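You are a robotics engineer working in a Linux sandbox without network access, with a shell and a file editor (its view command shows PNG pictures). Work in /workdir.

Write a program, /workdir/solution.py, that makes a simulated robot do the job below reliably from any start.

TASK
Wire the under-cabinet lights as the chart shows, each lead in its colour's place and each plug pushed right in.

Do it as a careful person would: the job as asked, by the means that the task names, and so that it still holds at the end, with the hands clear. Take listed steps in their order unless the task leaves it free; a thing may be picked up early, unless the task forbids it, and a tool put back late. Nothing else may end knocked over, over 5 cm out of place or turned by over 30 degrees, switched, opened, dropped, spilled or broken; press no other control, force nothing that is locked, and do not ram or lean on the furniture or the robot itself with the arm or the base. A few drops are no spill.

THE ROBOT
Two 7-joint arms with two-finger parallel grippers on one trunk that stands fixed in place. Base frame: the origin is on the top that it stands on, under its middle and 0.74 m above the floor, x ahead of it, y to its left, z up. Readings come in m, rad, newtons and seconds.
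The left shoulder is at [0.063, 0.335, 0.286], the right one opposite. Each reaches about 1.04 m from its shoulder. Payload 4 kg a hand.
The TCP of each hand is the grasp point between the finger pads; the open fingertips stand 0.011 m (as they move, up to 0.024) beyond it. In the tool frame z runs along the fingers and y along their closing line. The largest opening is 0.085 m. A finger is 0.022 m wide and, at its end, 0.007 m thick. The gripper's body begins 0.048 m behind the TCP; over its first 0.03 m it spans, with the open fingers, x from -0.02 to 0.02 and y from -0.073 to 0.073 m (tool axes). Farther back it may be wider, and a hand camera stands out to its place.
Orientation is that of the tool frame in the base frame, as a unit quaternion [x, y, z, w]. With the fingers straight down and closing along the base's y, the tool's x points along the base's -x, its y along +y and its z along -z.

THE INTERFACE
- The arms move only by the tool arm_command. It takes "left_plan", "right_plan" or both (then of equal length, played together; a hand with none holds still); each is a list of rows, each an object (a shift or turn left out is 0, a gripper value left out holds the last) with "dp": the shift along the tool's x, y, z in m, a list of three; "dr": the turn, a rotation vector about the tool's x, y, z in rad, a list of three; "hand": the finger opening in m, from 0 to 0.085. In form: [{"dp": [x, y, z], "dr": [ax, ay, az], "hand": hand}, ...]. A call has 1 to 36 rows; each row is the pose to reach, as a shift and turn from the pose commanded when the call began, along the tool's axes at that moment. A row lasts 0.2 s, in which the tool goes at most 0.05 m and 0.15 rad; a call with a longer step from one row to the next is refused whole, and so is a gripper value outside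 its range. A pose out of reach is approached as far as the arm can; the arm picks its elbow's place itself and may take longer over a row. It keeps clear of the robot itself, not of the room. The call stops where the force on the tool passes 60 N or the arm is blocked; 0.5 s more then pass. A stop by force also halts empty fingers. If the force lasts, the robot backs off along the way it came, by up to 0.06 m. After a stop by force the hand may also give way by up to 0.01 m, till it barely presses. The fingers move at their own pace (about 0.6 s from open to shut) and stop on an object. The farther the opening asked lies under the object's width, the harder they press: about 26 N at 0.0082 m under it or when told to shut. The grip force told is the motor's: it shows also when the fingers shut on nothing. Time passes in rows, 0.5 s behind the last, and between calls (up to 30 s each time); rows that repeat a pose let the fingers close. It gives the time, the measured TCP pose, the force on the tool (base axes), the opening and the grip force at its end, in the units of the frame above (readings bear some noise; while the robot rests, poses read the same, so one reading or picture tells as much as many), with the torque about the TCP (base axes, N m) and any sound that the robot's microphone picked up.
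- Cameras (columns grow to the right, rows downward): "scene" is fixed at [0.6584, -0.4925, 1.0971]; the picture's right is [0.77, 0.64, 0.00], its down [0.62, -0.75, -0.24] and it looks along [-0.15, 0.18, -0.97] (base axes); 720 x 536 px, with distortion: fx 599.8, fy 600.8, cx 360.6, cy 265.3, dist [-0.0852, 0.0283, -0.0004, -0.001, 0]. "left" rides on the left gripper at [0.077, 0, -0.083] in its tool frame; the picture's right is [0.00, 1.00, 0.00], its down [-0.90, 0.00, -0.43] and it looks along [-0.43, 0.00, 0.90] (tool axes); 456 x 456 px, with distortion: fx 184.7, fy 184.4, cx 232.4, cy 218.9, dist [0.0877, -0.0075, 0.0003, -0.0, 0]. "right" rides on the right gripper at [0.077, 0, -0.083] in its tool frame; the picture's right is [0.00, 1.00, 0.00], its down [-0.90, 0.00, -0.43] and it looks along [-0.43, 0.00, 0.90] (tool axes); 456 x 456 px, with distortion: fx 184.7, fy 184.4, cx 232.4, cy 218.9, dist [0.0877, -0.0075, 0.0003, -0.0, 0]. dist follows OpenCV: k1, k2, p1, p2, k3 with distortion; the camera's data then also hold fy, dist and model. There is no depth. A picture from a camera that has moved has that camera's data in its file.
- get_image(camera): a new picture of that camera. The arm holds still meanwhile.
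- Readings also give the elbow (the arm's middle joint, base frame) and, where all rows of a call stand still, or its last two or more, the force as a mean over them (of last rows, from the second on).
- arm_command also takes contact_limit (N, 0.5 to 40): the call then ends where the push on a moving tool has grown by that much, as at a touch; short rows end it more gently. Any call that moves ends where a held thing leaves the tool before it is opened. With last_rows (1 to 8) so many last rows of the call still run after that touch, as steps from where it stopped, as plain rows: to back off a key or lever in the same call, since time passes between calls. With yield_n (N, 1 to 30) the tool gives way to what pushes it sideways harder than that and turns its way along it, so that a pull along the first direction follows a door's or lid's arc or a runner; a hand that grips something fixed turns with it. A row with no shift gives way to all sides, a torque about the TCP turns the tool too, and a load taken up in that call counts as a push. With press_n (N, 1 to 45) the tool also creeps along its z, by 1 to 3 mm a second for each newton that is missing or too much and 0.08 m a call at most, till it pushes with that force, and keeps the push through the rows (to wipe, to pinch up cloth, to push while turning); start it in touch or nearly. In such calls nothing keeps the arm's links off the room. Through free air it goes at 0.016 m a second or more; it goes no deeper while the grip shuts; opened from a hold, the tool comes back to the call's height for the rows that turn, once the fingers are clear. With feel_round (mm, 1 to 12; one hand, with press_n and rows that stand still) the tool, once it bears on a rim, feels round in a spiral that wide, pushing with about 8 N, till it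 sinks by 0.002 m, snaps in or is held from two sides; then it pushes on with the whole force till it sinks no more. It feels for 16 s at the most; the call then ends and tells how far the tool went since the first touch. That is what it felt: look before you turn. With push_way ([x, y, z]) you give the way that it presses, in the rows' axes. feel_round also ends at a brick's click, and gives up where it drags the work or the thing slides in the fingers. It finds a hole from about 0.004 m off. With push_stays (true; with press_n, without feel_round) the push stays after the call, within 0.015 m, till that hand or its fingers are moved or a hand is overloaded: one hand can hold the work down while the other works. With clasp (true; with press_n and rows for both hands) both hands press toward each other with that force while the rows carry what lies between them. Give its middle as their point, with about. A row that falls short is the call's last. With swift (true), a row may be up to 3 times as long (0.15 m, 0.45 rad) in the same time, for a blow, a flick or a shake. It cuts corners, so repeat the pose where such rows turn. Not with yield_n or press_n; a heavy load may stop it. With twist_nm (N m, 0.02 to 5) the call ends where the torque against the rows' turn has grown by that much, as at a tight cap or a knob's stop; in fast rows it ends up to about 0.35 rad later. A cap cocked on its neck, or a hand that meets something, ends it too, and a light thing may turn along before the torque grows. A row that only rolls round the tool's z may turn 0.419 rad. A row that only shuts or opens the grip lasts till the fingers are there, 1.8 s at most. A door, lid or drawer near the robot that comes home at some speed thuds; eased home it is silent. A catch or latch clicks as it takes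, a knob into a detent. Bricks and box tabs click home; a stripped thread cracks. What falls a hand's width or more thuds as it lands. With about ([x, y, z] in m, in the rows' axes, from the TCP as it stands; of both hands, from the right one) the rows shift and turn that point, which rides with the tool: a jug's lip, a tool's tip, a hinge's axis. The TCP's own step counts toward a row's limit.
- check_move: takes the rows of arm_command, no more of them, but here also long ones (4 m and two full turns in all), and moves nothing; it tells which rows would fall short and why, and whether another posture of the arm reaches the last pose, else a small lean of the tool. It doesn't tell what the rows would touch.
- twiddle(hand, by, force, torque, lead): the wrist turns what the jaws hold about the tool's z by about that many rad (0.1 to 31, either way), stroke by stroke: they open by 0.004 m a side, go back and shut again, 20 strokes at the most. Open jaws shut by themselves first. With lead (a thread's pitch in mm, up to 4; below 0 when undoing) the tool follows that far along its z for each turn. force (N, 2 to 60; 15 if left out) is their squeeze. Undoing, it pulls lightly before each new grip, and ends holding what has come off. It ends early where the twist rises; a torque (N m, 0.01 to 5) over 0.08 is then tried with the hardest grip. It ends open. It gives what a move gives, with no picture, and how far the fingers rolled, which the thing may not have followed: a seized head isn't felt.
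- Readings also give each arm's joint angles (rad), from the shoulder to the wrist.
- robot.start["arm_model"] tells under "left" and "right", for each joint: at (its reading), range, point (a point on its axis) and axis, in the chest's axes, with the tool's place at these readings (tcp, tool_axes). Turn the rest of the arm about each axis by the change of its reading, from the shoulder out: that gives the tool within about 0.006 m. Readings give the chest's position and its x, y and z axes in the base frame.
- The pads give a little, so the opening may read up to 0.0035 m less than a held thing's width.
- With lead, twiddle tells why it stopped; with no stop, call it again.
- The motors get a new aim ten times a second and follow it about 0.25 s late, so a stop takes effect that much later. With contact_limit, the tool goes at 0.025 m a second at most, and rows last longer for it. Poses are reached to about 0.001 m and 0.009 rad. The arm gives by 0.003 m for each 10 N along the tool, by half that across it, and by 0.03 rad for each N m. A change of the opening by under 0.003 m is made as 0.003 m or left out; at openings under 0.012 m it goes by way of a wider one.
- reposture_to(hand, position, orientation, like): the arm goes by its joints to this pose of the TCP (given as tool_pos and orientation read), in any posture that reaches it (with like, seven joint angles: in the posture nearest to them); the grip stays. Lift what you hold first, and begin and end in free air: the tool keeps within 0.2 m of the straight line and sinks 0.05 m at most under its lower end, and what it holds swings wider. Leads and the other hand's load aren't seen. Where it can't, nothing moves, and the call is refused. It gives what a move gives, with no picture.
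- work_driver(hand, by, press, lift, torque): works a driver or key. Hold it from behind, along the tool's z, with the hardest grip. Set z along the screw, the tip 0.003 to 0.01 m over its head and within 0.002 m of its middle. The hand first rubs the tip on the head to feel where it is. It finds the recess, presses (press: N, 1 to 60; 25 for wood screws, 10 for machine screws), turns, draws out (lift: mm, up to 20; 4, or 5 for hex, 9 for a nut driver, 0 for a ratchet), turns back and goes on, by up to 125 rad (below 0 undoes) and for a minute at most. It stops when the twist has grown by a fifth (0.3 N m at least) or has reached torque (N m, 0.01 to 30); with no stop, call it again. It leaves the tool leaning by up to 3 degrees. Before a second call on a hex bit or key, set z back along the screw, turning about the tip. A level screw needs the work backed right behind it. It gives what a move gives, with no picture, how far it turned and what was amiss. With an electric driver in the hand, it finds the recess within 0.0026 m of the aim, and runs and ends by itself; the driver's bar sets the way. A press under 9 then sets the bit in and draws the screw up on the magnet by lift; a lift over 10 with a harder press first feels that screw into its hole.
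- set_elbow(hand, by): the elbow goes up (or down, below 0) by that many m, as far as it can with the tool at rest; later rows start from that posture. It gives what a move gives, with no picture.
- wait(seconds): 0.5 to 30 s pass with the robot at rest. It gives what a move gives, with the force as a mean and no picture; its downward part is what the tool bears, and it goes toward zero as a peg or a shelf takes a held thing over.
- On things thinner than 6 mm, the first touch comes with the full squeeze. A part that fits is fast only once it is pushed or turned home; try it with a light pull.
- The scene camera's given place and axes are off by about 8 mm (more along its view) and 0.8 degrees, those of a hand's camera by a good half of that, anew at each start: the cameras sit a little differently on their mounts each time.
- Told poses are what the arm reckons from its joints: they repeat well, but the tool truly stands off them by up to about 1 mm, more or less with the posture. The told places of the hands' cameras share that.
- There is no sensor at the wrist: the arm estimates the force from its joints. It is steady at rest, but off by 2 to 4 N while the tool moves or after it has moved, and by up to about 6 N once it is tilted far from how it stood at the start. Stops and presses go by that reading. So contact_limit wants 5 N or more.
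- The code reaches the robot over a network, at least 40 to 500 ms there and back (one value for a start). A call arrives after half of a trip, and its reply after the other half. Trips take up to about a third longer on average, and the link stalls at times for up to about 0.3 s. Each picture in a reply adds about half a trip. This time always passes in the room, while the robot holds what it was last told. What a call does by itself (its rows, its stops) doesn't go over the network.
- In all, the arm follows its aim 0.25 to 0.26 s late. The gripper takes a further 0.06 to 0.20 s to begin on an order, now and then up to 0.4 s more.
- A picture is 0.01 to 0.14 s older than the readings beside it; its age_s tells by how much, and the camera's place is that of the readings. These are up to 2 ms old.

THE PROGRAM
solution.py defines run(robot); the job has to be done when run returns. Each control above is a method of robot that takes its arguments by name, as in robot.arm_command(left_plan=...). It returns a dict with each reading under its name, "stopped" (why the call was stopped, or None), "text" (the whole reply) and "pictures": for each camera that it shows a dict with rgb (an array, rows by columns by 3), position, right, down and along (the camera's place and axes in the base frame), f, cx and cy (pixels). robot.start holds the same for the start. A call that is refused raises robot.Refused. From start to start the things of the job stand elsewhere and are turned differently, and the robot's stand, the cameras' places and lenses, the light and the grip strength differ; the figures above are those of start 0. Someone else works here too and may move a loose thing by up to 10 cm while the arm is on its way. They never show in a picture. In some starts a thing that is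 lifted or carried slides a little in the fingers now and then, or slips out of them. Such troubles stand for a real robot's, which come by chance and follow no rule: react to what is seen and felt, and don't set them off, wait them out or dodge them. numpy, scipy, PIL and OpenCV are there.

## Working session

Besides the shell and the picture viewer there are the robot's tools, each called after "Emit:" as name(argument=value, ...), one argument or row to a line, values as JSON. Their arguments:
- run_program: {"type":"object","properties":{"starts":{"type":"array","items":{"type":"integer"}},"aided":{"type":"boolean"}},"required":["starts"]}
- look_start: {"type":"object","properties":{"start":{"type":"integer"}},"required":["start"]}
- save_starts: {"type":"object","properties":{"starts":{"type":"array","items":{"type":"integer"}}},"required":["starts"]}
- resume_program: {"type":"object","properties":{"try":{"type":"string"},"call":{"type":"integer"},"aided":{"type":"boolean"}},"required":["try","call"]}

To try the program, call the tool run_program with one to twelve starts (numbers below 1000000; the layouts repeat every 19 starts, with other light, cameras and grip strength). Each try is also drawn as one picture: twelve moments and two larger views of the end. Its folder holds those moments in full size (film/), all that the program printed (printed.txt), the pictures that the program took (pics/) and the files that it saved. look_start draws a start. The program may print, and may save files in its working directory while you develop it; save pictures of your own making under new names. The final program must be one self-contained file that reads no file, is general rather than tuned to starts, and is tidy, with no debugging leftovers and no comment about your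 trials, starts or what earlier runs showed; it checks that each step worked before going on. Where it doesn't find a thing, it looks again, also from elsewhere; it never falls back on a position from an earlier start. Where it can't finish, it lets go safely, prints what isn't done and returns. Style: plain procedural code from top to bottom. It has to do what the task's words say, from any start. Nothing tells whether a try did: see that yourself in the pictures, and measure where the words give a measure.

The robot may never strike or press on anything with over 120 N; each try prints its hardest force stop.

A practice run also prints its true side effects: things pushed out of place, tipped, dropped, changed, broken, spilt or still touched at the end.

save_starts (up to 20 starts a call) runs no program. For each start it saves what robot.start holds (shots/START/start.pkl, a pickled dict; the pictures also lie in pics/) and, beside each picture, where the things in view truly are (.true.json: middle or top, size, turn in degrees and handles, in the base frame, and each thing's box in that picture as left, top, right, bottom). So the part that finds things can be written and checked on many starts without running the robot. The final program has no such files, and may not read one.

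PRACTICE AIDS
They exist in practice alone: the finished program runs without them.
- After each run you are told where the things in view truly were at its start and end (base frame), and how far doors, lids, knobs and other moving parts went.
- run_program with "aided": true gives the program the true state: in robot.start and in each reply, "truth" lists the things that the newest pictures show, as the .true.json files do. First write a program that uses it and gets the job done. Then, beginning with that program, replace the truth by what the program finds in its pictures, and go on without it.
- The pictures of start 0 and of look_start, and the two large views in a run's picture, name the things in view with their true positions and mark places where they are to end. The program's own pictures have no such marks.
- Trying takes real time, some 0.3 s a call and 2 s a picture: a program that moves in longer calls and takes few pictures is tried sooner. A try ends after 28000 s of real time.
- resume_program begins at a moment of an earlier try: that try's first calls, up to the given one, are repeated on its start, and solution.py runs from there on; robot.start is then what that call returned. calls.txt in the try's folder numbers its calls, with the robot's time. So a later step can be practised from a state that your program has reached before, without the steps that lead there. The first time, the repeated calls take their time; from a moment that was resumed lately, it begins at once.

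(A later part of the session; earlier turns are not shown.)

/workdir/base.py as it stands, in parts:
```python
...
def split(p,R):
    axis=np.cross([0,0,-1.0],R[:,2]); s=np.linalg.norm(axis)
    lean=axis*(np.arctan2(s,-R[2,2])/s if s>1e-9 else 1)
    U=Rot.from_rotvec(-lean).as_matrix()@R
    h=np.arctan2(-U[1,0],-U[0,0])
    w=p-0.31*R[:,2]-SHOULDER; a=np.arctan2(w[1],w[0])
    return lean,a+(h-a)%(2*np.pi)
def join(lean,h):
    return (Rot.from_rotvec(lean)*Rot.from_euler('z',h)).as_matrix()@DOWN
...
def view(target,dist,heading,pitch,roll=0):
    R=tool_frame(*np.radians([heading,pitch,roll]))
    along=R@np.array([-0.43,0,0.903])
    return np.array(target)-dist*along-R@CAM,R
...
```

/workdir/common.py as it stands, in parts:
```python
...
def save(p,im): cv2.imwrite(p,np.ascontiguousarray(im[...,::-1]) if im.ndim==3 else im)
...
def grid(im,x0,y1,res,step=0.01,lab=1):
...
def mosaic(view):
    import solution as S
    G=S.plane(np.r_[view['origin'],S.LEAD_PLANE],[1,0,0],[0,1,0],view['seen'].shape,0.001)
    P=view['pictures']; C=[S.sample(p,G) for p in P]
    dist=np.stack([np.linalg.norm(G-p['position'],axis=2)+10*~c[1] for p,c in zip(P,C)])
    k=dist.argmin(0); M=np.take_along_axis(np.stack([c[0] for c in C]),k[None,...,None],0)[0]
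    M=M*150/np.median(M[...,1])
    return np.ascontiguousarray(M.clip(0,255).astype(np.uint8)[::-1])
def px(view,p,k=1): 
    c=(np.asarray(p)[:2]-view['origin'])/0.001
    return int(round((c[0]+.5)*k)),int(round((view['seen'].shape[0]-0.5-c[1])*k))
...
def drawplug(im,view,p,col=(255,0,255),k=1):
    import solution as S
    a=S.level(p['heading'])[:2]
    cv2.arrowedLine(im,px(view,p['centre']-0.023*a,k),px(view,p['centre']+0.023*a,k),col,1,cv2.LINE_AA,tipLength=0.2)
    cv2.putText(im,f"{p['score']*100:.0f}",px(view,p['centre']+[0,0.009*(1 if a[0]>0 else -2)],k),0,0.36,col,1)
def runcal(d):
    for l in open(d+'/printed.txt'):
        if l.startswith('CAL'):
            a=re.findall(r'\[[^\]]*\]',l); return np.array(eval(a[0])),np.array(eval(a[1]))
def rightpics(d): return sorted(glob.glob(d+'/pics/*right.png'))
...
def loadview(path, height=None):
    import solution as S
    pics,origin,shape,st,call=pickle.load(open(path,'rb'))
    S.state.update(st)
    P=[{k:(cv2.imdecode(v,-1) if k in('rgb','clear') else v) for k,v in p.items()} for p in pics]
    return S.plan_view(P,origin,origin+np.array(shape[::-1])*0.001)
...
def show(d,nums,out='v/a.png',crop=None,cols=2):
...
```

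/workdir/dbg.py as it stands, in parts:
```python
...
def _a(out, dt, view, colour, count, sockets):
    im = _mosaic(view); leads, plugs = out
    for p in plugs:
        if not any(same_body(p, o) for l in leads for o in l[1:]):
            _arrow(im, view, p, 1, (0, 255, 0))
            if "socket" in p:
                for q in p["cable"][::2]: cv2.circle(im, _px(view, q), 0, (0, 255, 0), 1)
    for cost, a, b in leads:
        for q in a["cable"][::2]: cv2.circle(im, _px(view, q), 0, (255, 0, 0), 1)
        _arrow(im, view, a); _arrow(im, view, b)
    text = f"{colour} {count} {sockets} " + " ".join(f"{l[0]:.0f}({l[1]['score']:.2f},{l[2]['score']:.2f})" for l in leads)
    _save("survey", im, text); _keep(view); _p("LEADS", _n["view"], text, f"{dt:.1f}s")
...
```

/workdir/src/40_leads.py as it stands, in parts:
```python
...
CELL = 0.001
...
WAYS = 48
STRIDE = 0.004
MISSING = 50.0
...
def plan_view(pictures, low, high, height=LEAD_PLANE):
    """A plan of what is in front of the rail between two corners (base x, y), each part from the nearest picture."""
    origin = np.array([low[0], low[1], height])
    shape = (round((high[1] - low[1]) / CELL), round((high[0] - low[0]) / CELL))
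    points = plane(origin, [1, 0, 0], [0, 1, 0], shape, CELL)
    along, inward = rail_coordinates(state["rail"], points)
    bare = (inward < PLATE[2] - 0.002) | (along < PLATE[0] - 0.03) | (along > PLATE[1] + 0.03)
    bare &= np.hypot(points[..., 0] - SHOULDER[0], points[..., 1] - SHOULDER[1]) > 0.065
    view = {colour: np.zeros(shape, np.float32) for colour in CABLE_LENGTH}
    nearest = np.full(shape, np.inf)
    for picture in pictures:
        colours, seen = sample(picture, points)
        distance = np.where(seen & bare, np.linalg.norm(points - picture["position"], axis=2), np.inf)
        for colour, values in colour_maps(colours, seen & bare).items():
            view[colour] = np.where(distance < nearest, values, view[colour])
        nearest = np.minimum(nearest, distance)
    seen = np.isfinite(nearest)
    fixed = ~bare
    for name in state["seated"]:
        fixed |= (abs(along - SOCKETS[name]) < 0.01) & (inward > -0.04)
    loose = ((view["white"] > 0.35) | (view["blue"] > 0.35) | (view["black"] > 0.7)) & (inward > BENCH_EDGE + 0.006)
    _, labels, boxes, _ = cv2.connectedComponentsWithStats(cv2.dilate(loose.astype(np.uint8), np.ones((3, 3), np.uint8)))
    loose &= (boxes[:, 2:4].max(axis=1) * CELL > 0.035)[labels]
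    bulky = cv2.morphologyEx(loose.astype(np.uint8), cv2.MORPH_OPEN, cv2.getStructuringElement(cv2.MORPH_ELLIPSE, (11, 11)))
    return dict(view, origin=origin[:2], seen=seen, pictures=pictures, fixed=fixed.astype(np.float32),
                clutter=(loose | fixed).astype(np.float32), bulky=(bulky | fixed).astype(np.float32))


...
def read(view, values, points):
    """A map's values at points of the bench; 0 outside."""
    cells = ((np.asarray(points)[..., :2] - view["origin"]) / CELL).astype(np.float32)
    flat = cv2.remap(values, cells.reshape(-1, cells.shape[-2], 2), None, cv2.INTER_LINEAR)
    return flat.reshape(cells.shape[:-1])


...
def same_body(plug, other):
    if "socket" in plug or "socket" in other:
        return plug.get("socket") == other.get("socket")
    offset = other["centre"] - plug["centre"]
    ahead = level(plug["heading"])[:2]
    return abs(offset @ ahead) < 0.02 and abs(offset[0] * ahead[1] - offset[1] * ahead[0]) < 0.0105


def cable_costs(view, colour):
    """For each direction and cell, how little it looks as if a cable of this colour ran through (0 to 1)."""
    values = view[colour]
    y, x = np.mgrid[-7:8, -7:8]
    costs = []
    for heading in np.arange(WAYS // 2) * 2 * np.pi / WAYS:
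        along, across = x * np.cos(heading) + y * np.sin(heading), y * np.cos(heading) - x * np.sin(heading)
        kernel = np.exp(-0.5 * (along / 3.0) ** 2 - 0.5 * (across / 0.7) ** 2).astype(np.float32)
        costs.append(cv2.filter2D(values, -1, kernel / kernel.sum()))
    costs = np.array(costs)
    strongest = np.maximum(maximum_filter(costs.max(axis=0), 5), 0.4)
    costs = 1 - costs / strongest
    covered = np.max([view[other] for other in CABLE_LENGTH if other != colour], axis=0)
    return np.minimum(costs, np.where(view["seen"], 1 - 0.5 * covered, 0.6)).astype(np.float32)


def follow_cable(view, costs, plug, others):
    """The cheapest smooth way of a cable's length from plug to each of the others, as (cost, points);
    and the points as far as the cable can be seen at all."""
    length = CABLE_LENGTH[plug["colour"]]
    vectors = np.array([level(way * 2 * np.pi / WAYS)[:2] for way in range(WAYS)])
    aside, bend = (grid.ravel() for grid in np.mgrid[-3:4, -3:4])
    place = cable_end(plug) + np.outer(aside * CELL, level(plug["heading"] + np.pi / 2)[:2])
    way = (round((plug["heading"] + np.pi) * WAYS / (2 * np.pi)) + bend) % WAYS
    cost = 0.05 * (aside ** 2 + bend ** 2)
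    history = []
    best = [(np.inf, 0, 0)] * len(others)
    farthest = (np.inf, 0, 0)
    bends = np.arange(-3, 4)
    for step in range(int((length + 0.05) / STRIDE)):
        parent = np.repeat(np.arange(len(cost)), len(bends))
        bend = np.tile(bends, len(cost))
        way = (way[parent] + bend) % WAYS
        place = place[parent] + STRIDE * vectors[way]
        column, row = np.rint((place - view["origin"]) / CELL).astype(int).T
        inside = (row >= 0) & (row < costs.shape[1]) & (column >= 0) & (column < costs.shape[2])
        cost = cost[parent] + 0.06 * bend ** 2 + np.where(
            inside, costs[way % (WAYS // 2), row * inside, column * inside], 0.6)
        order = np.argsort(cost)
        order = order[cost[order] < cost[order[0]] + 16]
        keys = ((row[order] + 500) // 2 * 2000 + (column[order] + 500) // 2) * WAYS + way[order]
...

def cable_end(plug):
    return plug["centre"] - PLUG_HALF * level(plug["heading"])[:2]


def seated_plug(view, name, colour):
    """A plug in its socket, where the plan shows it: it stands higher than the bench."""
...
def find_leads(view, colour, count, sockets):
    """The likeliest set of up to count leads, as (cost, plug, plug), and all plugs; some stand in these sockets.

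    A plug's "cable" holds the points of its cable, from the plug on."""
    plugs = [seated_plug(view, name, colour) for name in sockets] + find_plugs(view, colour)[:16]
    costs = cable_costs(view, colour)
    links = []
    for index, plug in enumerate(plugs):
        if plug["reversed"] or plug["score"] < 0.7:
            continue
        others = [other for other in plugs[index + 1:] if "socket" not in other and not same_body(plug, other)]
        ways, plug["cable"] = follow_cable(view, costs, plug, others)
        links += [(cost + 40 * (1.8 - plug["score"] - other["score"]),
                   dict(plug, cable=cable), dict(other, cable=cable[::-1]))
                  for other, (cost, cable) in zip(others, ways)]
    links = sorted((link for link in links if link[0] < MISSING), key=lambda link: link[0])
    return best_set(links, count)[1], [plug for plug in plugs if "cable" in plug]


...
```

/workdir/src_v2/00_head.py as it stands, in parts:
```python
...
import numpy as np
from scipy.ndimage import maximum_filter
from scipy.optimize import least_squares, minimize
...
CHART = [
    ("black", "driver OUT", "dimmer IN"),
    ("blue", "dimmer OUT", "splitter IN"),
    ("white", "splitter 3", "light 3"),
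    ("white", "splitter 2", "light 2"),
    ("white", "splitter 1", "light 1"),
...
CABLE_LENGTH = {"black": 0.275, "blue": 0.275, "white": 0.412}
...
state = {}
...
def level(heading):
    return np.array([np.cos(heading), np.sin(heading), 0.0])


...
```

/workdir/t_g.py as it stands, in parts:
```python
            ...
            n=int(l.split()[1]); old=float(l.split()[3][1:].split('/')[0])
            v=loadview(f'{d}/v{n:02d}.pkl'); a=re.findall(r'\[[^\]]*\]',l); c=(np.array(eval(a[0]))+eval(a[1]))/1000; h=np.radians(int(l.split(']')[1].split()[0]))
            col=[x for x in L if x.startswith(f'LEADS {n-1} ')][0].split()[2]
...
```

```bash
cd /workdir && grep -E "^(LEADS|CLOSE|PICK|PUSH|PULL|SOCK|RESEAT|PUT)" runs/017_start27/log.txt | sed -n 17,52p | cut -c1-130; python3 -c "
from common import *
show('017_start27',[9,11,12,13,14,15,17,18,20,21,23,25],crop=(330,860))"
```

```text
LEADS 9 white 3 [] 5(0.92,0.89) 7(0.93,0.90) 8(0.93,0.92) 12.1s
CLOSE 10 0.88 c36/57 [0.0, 4.0, 2.0] [664.5, -210.0] 179 [-0.4, -2.6]
PICK light 3 ([0.0, 0.0, 0.0], [-2.7, -0.0, 20.2])
PUSH light 3 True [865.8, -186.1, 31.0]
LEADS 11 white 3 ['light 3'] 7(0.93,0.91) 7(0.93,0.93) 40(0.90,0.81) 10.9s
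LEADS 12 white 3 ['light 3'] 6(0.94,0.93) 7(0.93,0.92) 38(0.90,0.81) 11.4s
PULL 13 ([770.4, -325.2, 24.9], [-103.4, -37.6, -0.0])
LEADS 14 white 3 ['light 3'] 10(0.93,0.87) 11(0.91,0.80) 12.4s
PULL 15 ([558.7, -219.7, 24.0], [87.3, -67.0, -0.0])
LEADS 16 white 3 ['light 3'] 6(0.94,0.91) 11(0.92,0.92) 12.7s
PULL 17 ([676.1, -384.0, 24.0], [-22.9, 107.6, -0.0])
LEADS 18 white 3 ['light 3'] 7(0.92,0.91) 20(0.90,0.83) 35(0.93,0.92) 11.6s
CLOSE 19 0.89 c0/0 [0.0, 4.0, 4.0] [504.2, -365.0] 1 [1.4, -0.3]
PICK light 2 ([180.0, 0.0, 0.0], [2.5, -0.0, 18.9])
PUSH light 2 True [765.8, -186.0, 31.0]
LEADS 20 white 3 ['light 3', 'light 2'] 13(0.91,0.91) 20(0.90,0.84) 21(0.90,0.94) 11.7s
CLOSE 21 0.94 c140/144 [0.0, 2.0, 2.0] [542.6, -244.8] 128 [0.3, -2.0]
PULL 22 ([565.1, -301.7, 24.0], [30.6, -73.9, -0.0])
LEADS 23 white 3 ['light 3', 'light 2'] 14(0.92,0.92) 20(0.90,0.84) 22(0.90,0.94) 11.7s
CLOSE 24 0.94 c140/143 [0.0, 2.0, 2.0] [541.9, -244.4] 130 [0.4, -1.7]
PICK splitter 2 ([0.0, 0.0, 0.0], [-2.4, -0.0, 20.1])
PUSH splitter 2 True [533.8, -185.8, 31.0]
LEADS 25 white 2 ['light 3'] 15(0.91,0.82) 43(0.71,0.53) 8.8s
CLOSE 26 0.92 c0/0 [0.0, 4.0, 4.0] [677.9, -248.2] -173 [-0.5, -1.9]
PICK light 1 ([0.0, 0.0, 0.0], [-1.9, 0.0, 19.2])
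PUSH light 1 True [665.8, -185.9, 31.0]
LEADS 27 white 2 ['light 3', 'light 1'] 28(0.90,0.52) 32(0.83,0.52) 8.8s
LEADS 28 white 2 ['light 3', 'light 1'] 27(0.90,0.55) 32(0.81,0.52) 6.8s
PULL 29 ([740.6, -385.3, 24.0], [5.7, 109.8, -0.0])
LEADS 30 white 2 ['light 3', 'light 1'] 13(0.90,0.86) 37(0.90,0.59) 7.4s
CLOSE 31 0.86 c17/73 [0.0, 2.0, 2.0] [647.7, -328.6] 161 [-1.1, 1.3]
PICK splitter 1 ([0.0, 0.0, 0.0], [-2.4, -0.0, 18.0])
PUSH splitter 1 True [492.8, -185.8, 31.0]
SOCKETS {'light 1': -0.9, 'light 2': -0.7, 'light 3': -1.1, 'splitter IN': -0.1, 'splitter 1': -0.8, 'splitter 2': -0.7, 'driver O
LEADS 32 white 1 ['light 3'] 29(0.90,0.59) 4.0s
CLOSE 33 gone [519.7, -252.1] 131 None
```

View /workdir/v/a.png

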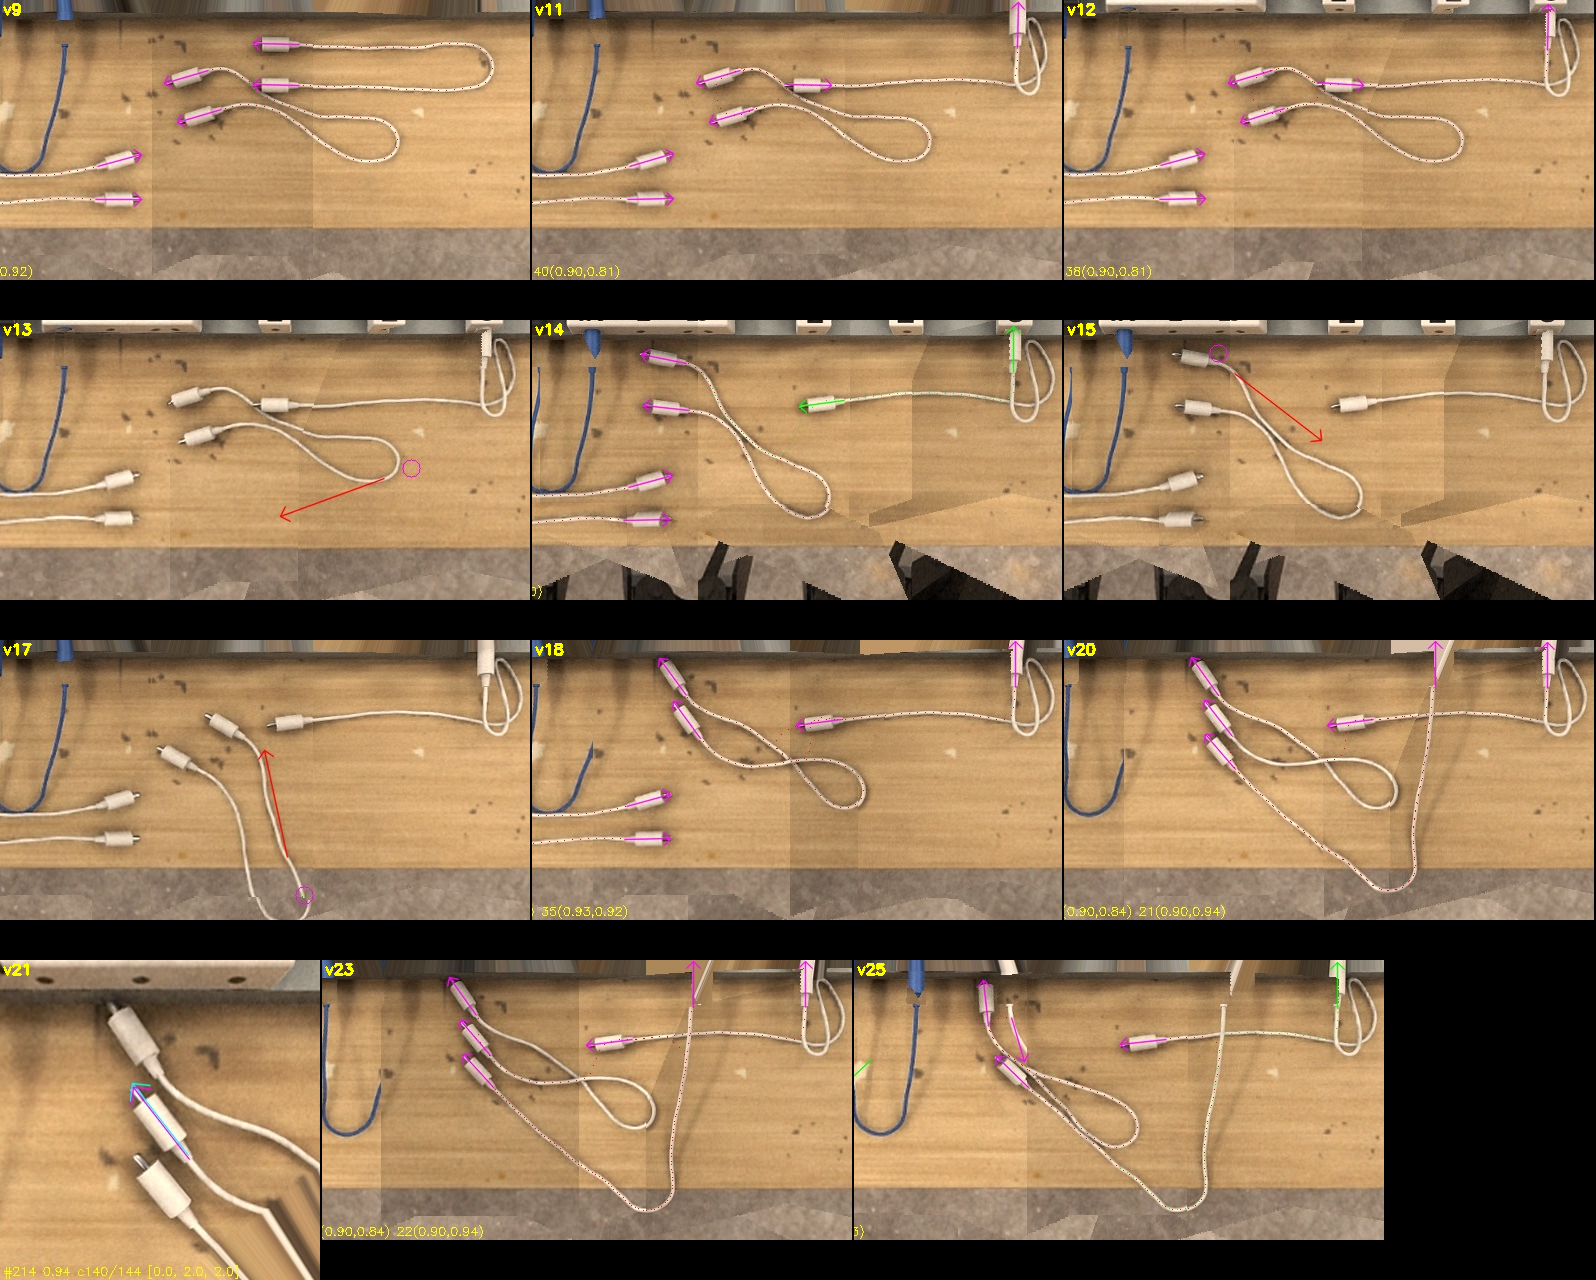

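```bash
cd /workdir && grep -E "^(LEADS|CLOSE|PICK|PUSH|PULL|SOCK|RESEAT|PUT)" runs/017_start34/log.txt | sed -n 33,100p | cut -c1-110 | awk 'NR<16 || NR>48'; python3 -c "
from common import *
show('017_start34',[17,18,19,20,21,22,23,24,25,26,27,28,29,30,31,32],crop=(150,620))"
```

```text
LEADS 17 white 1 [] 13(0.88,0.87) 5.4s
CLOSE 18 0.87 c319/476 [0.0, 2.0, 4.0] [404.2, -294.8] -6 [0.1, -1.4]
PULL 19 ([277.4, -280.1, 26.0], [-24.7, -17.0, -0.0])
LEADS 20 white 1 [] 14(0.87,0.79) 6.0s
CLOSE 21 0.82 c33/72 [4.0, 2.0, 4.0] [380.7, -295.0] 6 [0.4, -1.2]
PICK light 1 ([180.0, 0.0, 0.0], [6.8, -0.0, 18.9])
PUSH light 1 True [665.4, -187.5, 31.0]
LEADS 22 white 1 ['light 1'] 32(0.90,0.55) 4.2s
CLOSE 23 gone [547.3, -237.4] 100 None
LEADS 24 white 1 ['light 1'] 28(0.90,0.51) 4.2s
CLOSE 25 0.53 c49/66 [4.0, 4.0, 4.0] [759.9, -228.4] 78 [5.5, -2.3]
PICK splitter 1 None
LEADS 26 white 1 ['light 1'] 28(0.90,0.50) 4.2s
CLOSE 27 0.53 c78/49 [4.0, 4.0, 4.0] [761.9, -228.6] 79 [4.8, -2.2]
PULL 28 ([756.2, -256.1, 24.9], [-6.9, -29.2, -0.0])
LEADS 55 white 1 ['light 1'] 27(0.90,0.53) 4.3s
CLOSE 56 0.55 c35/68 [4.0, 4.0, 4.0] [759.3, -228.4] 77 [5.8, -2.2]
PULL 57 ([704.0, -320.5, 24.0], [-21.2, -21.2, -0.0])
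LEADS 58 white 1 ['light 1'] 28(0.90,0.53) 4.1s
CLOSE 59 0.56 c21/85 [4.0, 4.0, 4.0] [756.4, -228.1] 76 [6.2, -2.1]
PICK splitter 1 None
LEADS 60 white 1 ['light 1'] 29(0.90,0.53) 4.6s
CLOSE 61 0.55 c18/76 [4.0, 4.0, 4.0] [756.4, -228.3] 76 [6.0, -2.2]
PULL 62 ([749.5, -255.9, 24.0], [-7.8, -29.0, -0.0])
SOCKETS {'light 1': -1.0, 'light 2': inf, 'light 3': -0.1, 'splitter IN': 0.1, 'splitter 2': -0.5, 'splitter 3
RESEAT light 2 inf False True False
LEADS 63 white 2 ['splitter 2', 'light 1'] 3(0.90,0.93) 42(0.90,0.52) 8.1s
PULL 64 ([415.6, -217.2, 24.0], [-14.4, -109.1, -0.0])
SOCKETS {'light 1': -1.2, 'light 3': -0.5, 'splitter IN': -0.4, 'splitter 2': -0.7, 'splitter 3': -0.7, 'drive
LEADS 65 white 2 ['splitter 2', 'light 1'] 4(0.90,0.93) 42(0.90,0.78) 10.3s
CLOSE 66 0.93 c0/0 [0.0, 4.0, 4.0] [755.7, -236.4] 81 [0.8, -1.3]
PICK light 2 ([180.0, 5.0, 0.0], [4.4, 0.0, 22.2])
PUTDOWN
LEADS 67 white 2 ['splitter 2', 'light 1'] 4(0.90,0.93) 41(0.90,0.77) 11.1s
CLOSE 68 0.93 c0/0 [0.0, 4.0, 4.0] [715.6, -237.2] 80 [0.2, -2.4]
```

View /workdir/v/a.png

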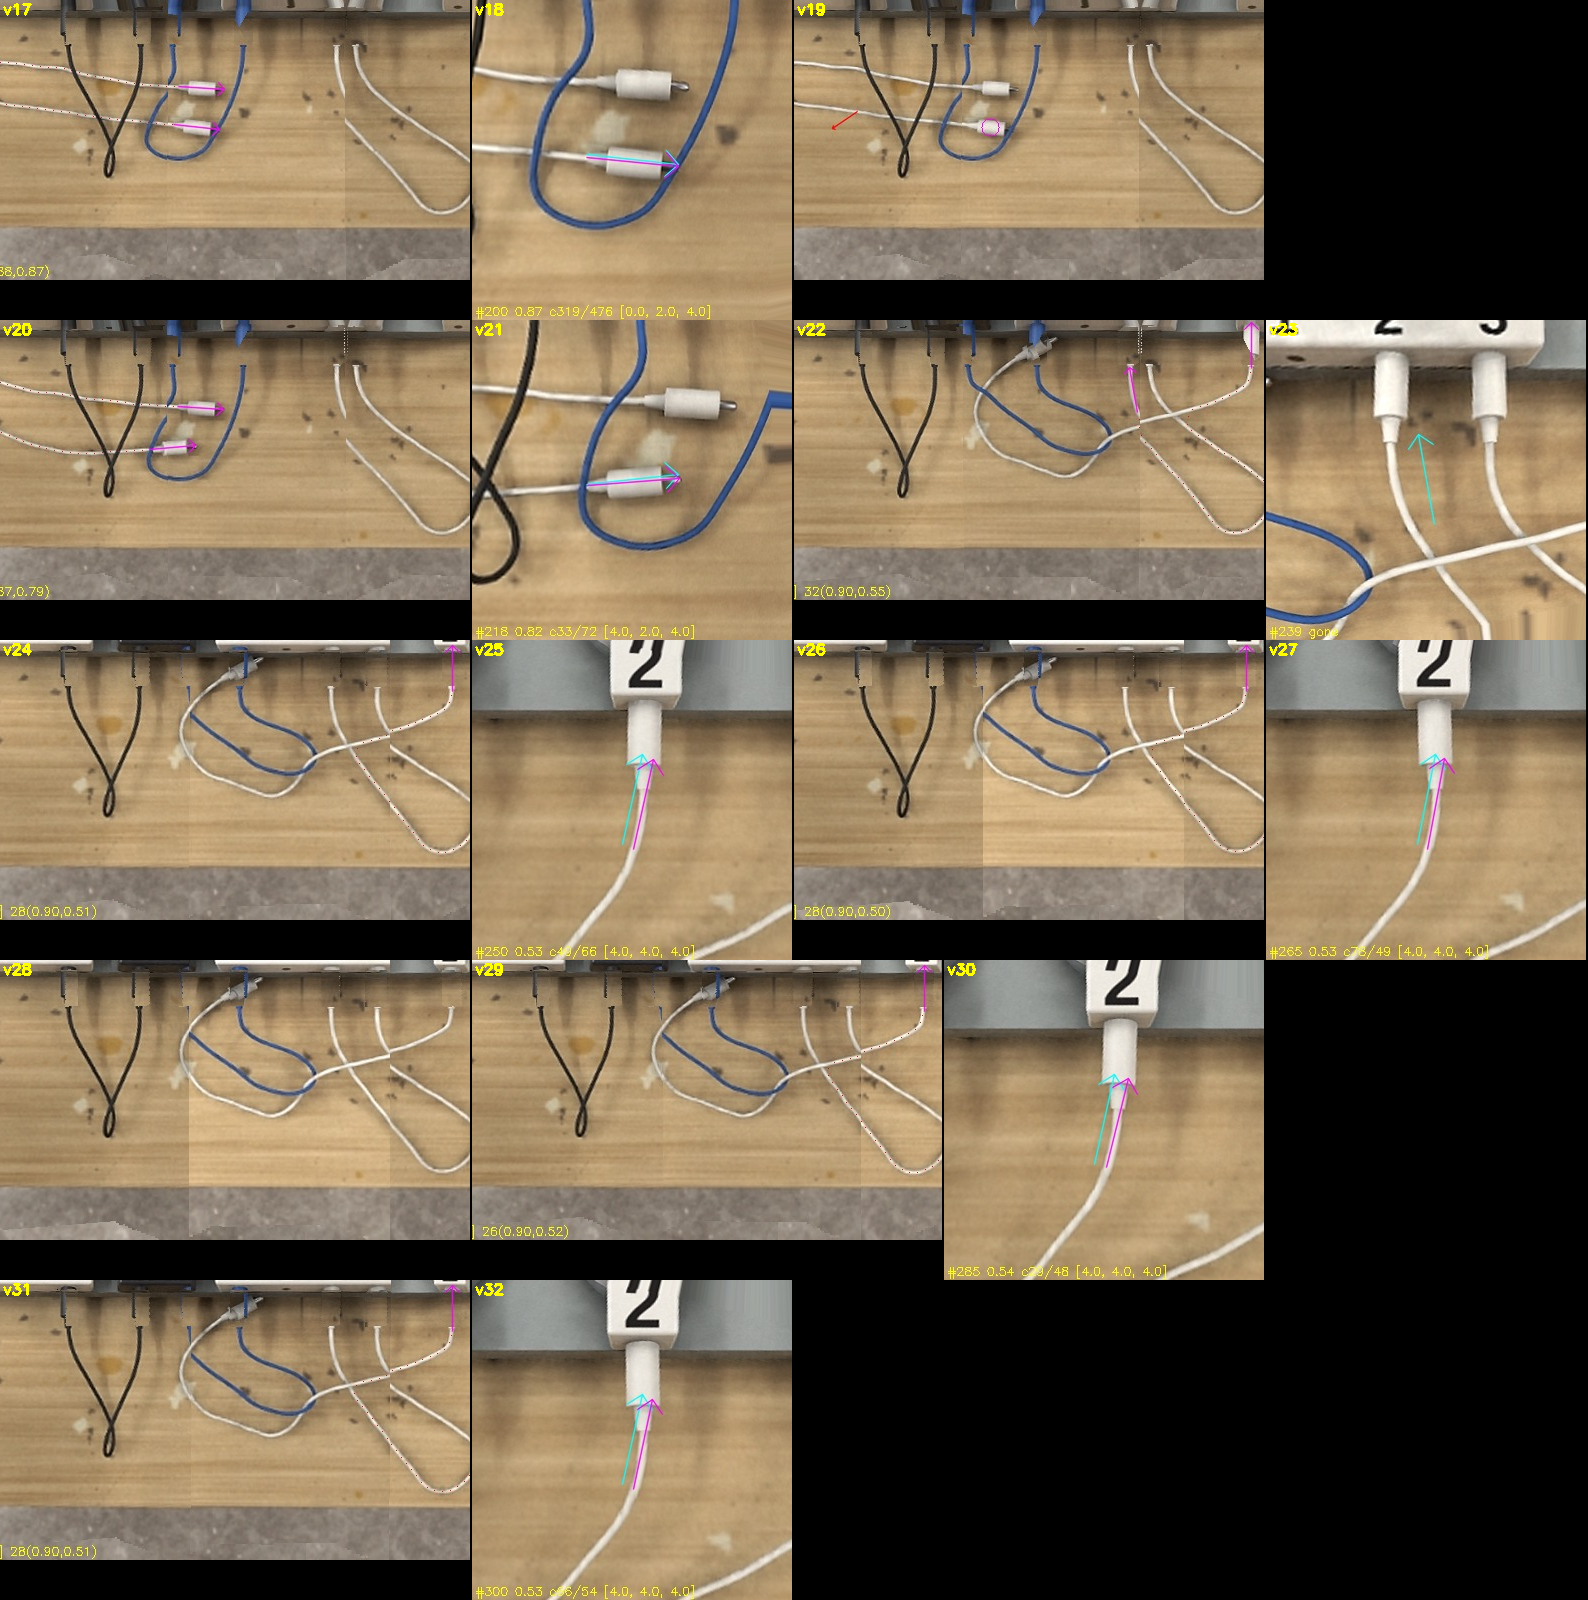

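```bash
cd /workdir && python3 - <<'E'
p='src/40_leads.py'; s=open(p).read()
s=s.replace('''    nearest = np.full(shape, np.inf)
    for picture in pictures:
''','''    nearest, source = np.full(shape, np.inf), np.zeros(shape, np.uint8)
    for index, picture in enumerate(pictures):
''')
s=s.replace('''        nearest = np.minimum(nearest, distance)
    seen = np.isfinite(nearest)
''','''        source[distance < nearest] = index
        nearest = np.minimum(nearest, distance)
    seen = np.isfinite(nearest)
    seams = cv2.morphologyEx(source, cv2.MORPH_GRADIENT, np.ones((15, 21), np.uint8)) > 0
''')
s=s.replace('''seen=seen, pictures=pictures, fixed''','''seen=seen, seams=seams, pictures=pictures, fixed''')
old=s[s.index('def cable_costs'):s.index('def cable_end')]
new='''def cable_costs(view, colour):
    """For each direction and cell, how little it looks as if a cable of this colour ran through (0 to 3)."""
    values = view[colour]
    y, x = np.mgrid[-7:8, -7:8]
    ridges = []
    for heading in np.arange(WAYS // 2) * 2 * np.pi / WAYS:
        along, across = x * np.cos(heading) + y * np.sin(heading), y * np.cos(heading) - x * np.sin(heading)
        kernel = np.exp(-0.5 * (along / 3.0) ** 2 - 0.5 * (across / 0.7) ** 2).astype(np.float32)
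        ridges.append(cv2.filter2D(values, -1, kernel / kernel.sum()))
    ridges = np.array(ridges)
    costs = 1 - ridges / np.maximum(maximum_filter(ridges.max(axis=0), 5), 0.4)
    costs += 2 * np.clip((costs - 0.7) / 0.3, 0, 1)
    covered = maximum_filter(np.max([view[other] for other in CABLE_LENGTH if other != colour], axis=0), 3)
    most = np.minimum(np.where(view["seams"], 1.0, 3.0), np.interp(covered, [0.2, 0.6, 1.0], [3.0, 0.8, 0.5]))
    most = np.where(minimum_filter(view["seen"], 5), most, 0.6)
    return np.clip(costs, 0.5 * view["bulky"], most).astype(np.float32)


def mark_taken(view, costs, cable):
    """Make it dear for another way to run along a cable that is already accounted for."""
    cells = np.rint((cable - view["origin"]) / CELL).astype(int)
    for start, end in zip(cells, cells[1:]):
        way = round(np.arctan2(*(end - start)[::-1]) * WAYS / (2 * np.pi))
        column, row = np.maximum((start + end) // 2 - 3, 0)
        for near in np.arange(way - 3, way + 4) % (WAYS // 2):
            patch = costs[near, row:row + 7, column:column + 7]
            patch[:] = np.maximum(patch, 0.6)


def follow_cable(view, costs, plug, others):
    """The cheapest smooth way from plug to each of the others, as (cost, points); and the points as far as the cable
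    can be seen at all. A way should have a cable's length, but seems shorter where the cable is curled up."""
    length = CABLE_LENGTH[plug["colour"]]
    vectors = np.array([level(way * 2 * np.pi / WAYS)[:2] for way in range(WAYS)])
    aside, bend = (grid.ravel() for grid in np.mgrid[-3:4, -3:4])
    place = cable_end(plug) + np.outer(aside * CELL, level(plug["heading"] + np.pi / 2)[:2])
    way = (round((plug["heading"] + np.pi) * WAYS / (2 * np.pi)) + bend) % WAYS
    cost = 0.05 * (aside ** 2 + bend ** 2)
    history = []
    best = [(np.inf, 0, 0)] * len(others)
    farthest = (np.inf, 0, 0)
    bends = np.arange(-3, 4)
    for step in range(int((length + 0.05) / STRIDE)):
        parent = np.repeat(np.arange(len(cost)), len(bends))
        bend = np.tile(bends, len(cost))
        way = (way[parent] + bend) % WAYS
        place = place[parent] + STRIDE * vectors[way]
        column, row = np.rint((place - view["origin"]) / CELL).astype(int).T
        inside = (row >= 0) & (row < costs.shape[1]) & (column >= 0) & (column < costs.shape[2])
        cost = cost[parent] + 0.08 * bend ** 2 + np.where(
            inside, costs[way % (WAYS // 2), row * inside, column * inside], 0.6)
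        order = np.argsort(cost)
        order = order[cost[order] < cost[order[0]] + 20]
        keys = ((row[order] + 500) // 2 * 2000 + (column[order] + 500) // 2) * WAYS + way[order]
        keep = order[np.sort(np.unique(keys, return_index=True)[1])][:6000]
        place, way, cost = place[keep], way[keep], cost[keep]
        history.append((place, parent[keep]))
        excess = (step + 1) * STRIDE - length
        if excess < 0:
            farthest = min(farthest, (cost[0] - 0.4 * step, step, 0))
        misfit = (excess / 0.01) ** 2 if excess > 0 else min((excess / 0.012) ** 2, 8 - 50 * excess)
        for index, other in enumerate(others if excess > -0.55 * length else []):
            total = (cost + np.sum((place - cable_end(other)) ** 2, axis=1) / 0.004 ** 2
                     + 8 * (1 - vectors[way] @ level(other["heading"])[:2]) + misfit)
            best[index] = min(best[index], (total.min(), step, total.argmin()))
    ways = []
    for total, step, index in best + [farthest]:
        points = []
        for place, parent in history[step::-1]:
            points.append(place[index])
            index = parent[index]
        ways.append((total, np.array(points[::-1])))
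    return ways[:-1], ways[-1][1]


'''
s=s.replace(old,new)
s=s.replace('''    costs = cable_costs(view, colour)
    links = []
''','''    costs = cable_costs(view, colour)
    for shade, *names in CHART:
        if shade == colour and set(names) <= state["seated"]:
            first, second = (seated_plug(view, name, colour) for name in names)
            cost, cable = follow_cable(view, costs, first, [second])[0][0]
            if cost < MISSING:
                mark_taken(view, costs, cable)
    links = []
''')
open(p,'w').write(s)
p='src/00_head.py'; s=open(p).read()
s=s.replace("import maximum_filter","import maximum_filter, minimum_filter")
open(p,'w').write(s)
E
./build.sh dbg.py; cat > t_l.py <<'E'
from common import *
import solution as S, sys, time
ims=[]
for spec in sys.argv[1:]:
    d,ns=spec.split(':'); d='runs/'+d; L=open(d+'/log.txt').read().split('\n')
    for n in map(int,ns.split(',')):
        ld=[x for x in L if x.startswith(f'LEADS {n} ')][0]; col=ld.split()[2]; cnt=int(ld.split()[3]); socks=eval(re.findall(r'\[[^\]]*\]',ld)[0])
        v=loadview(f'{d}/v{n:02d}.pkl'); t=time.time(); leads,plugs=S.find_leads(v,col,cnt,socks); t=time.time()-t
        im=mosaic(v)
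        for p in plugs:
            if not any(S.same_body(p,o) for l in leads for o in l[1:]):
                drawplug(im,v,p,(0,255,0))
                if 'socket' in p:
                    for q in p['cable'][::2]: cv2.circle(im,px(v,q),1,(0,255,0),-1)
        for k,(c,a,b) in enumerate(leads):
            for q in a['cable'][::2]: cv2.circle(im,px(v,q),1,[(255,0,0),(0,0,255),(0,160,0)][k],-1)
            drawplug(im,v,a); drawplug(im,v,b)
        im=np.ascontiguousarray(im[:,110:890] if col=='white' else im[:,0:780])
        cv2.putText(im,f"{d[-7:]}:{n} {t:.0f}s "+" ".join(f"{l[0]:.0f}" for l in leads),(3,272),0,0.5,(255,255,0),1); ims.append(im)
while len(ims)%2: ims.append(ims[0]*0)
save('v/a.png',np.vstack([np.hstack(ims[k:k+2]) for k in range(0,len(ims),2)]))
E
python3 t_l.py 017_start27:11,18,20,25,27,32 017_start34:22,24,63,65
```

```text
(no output)
```

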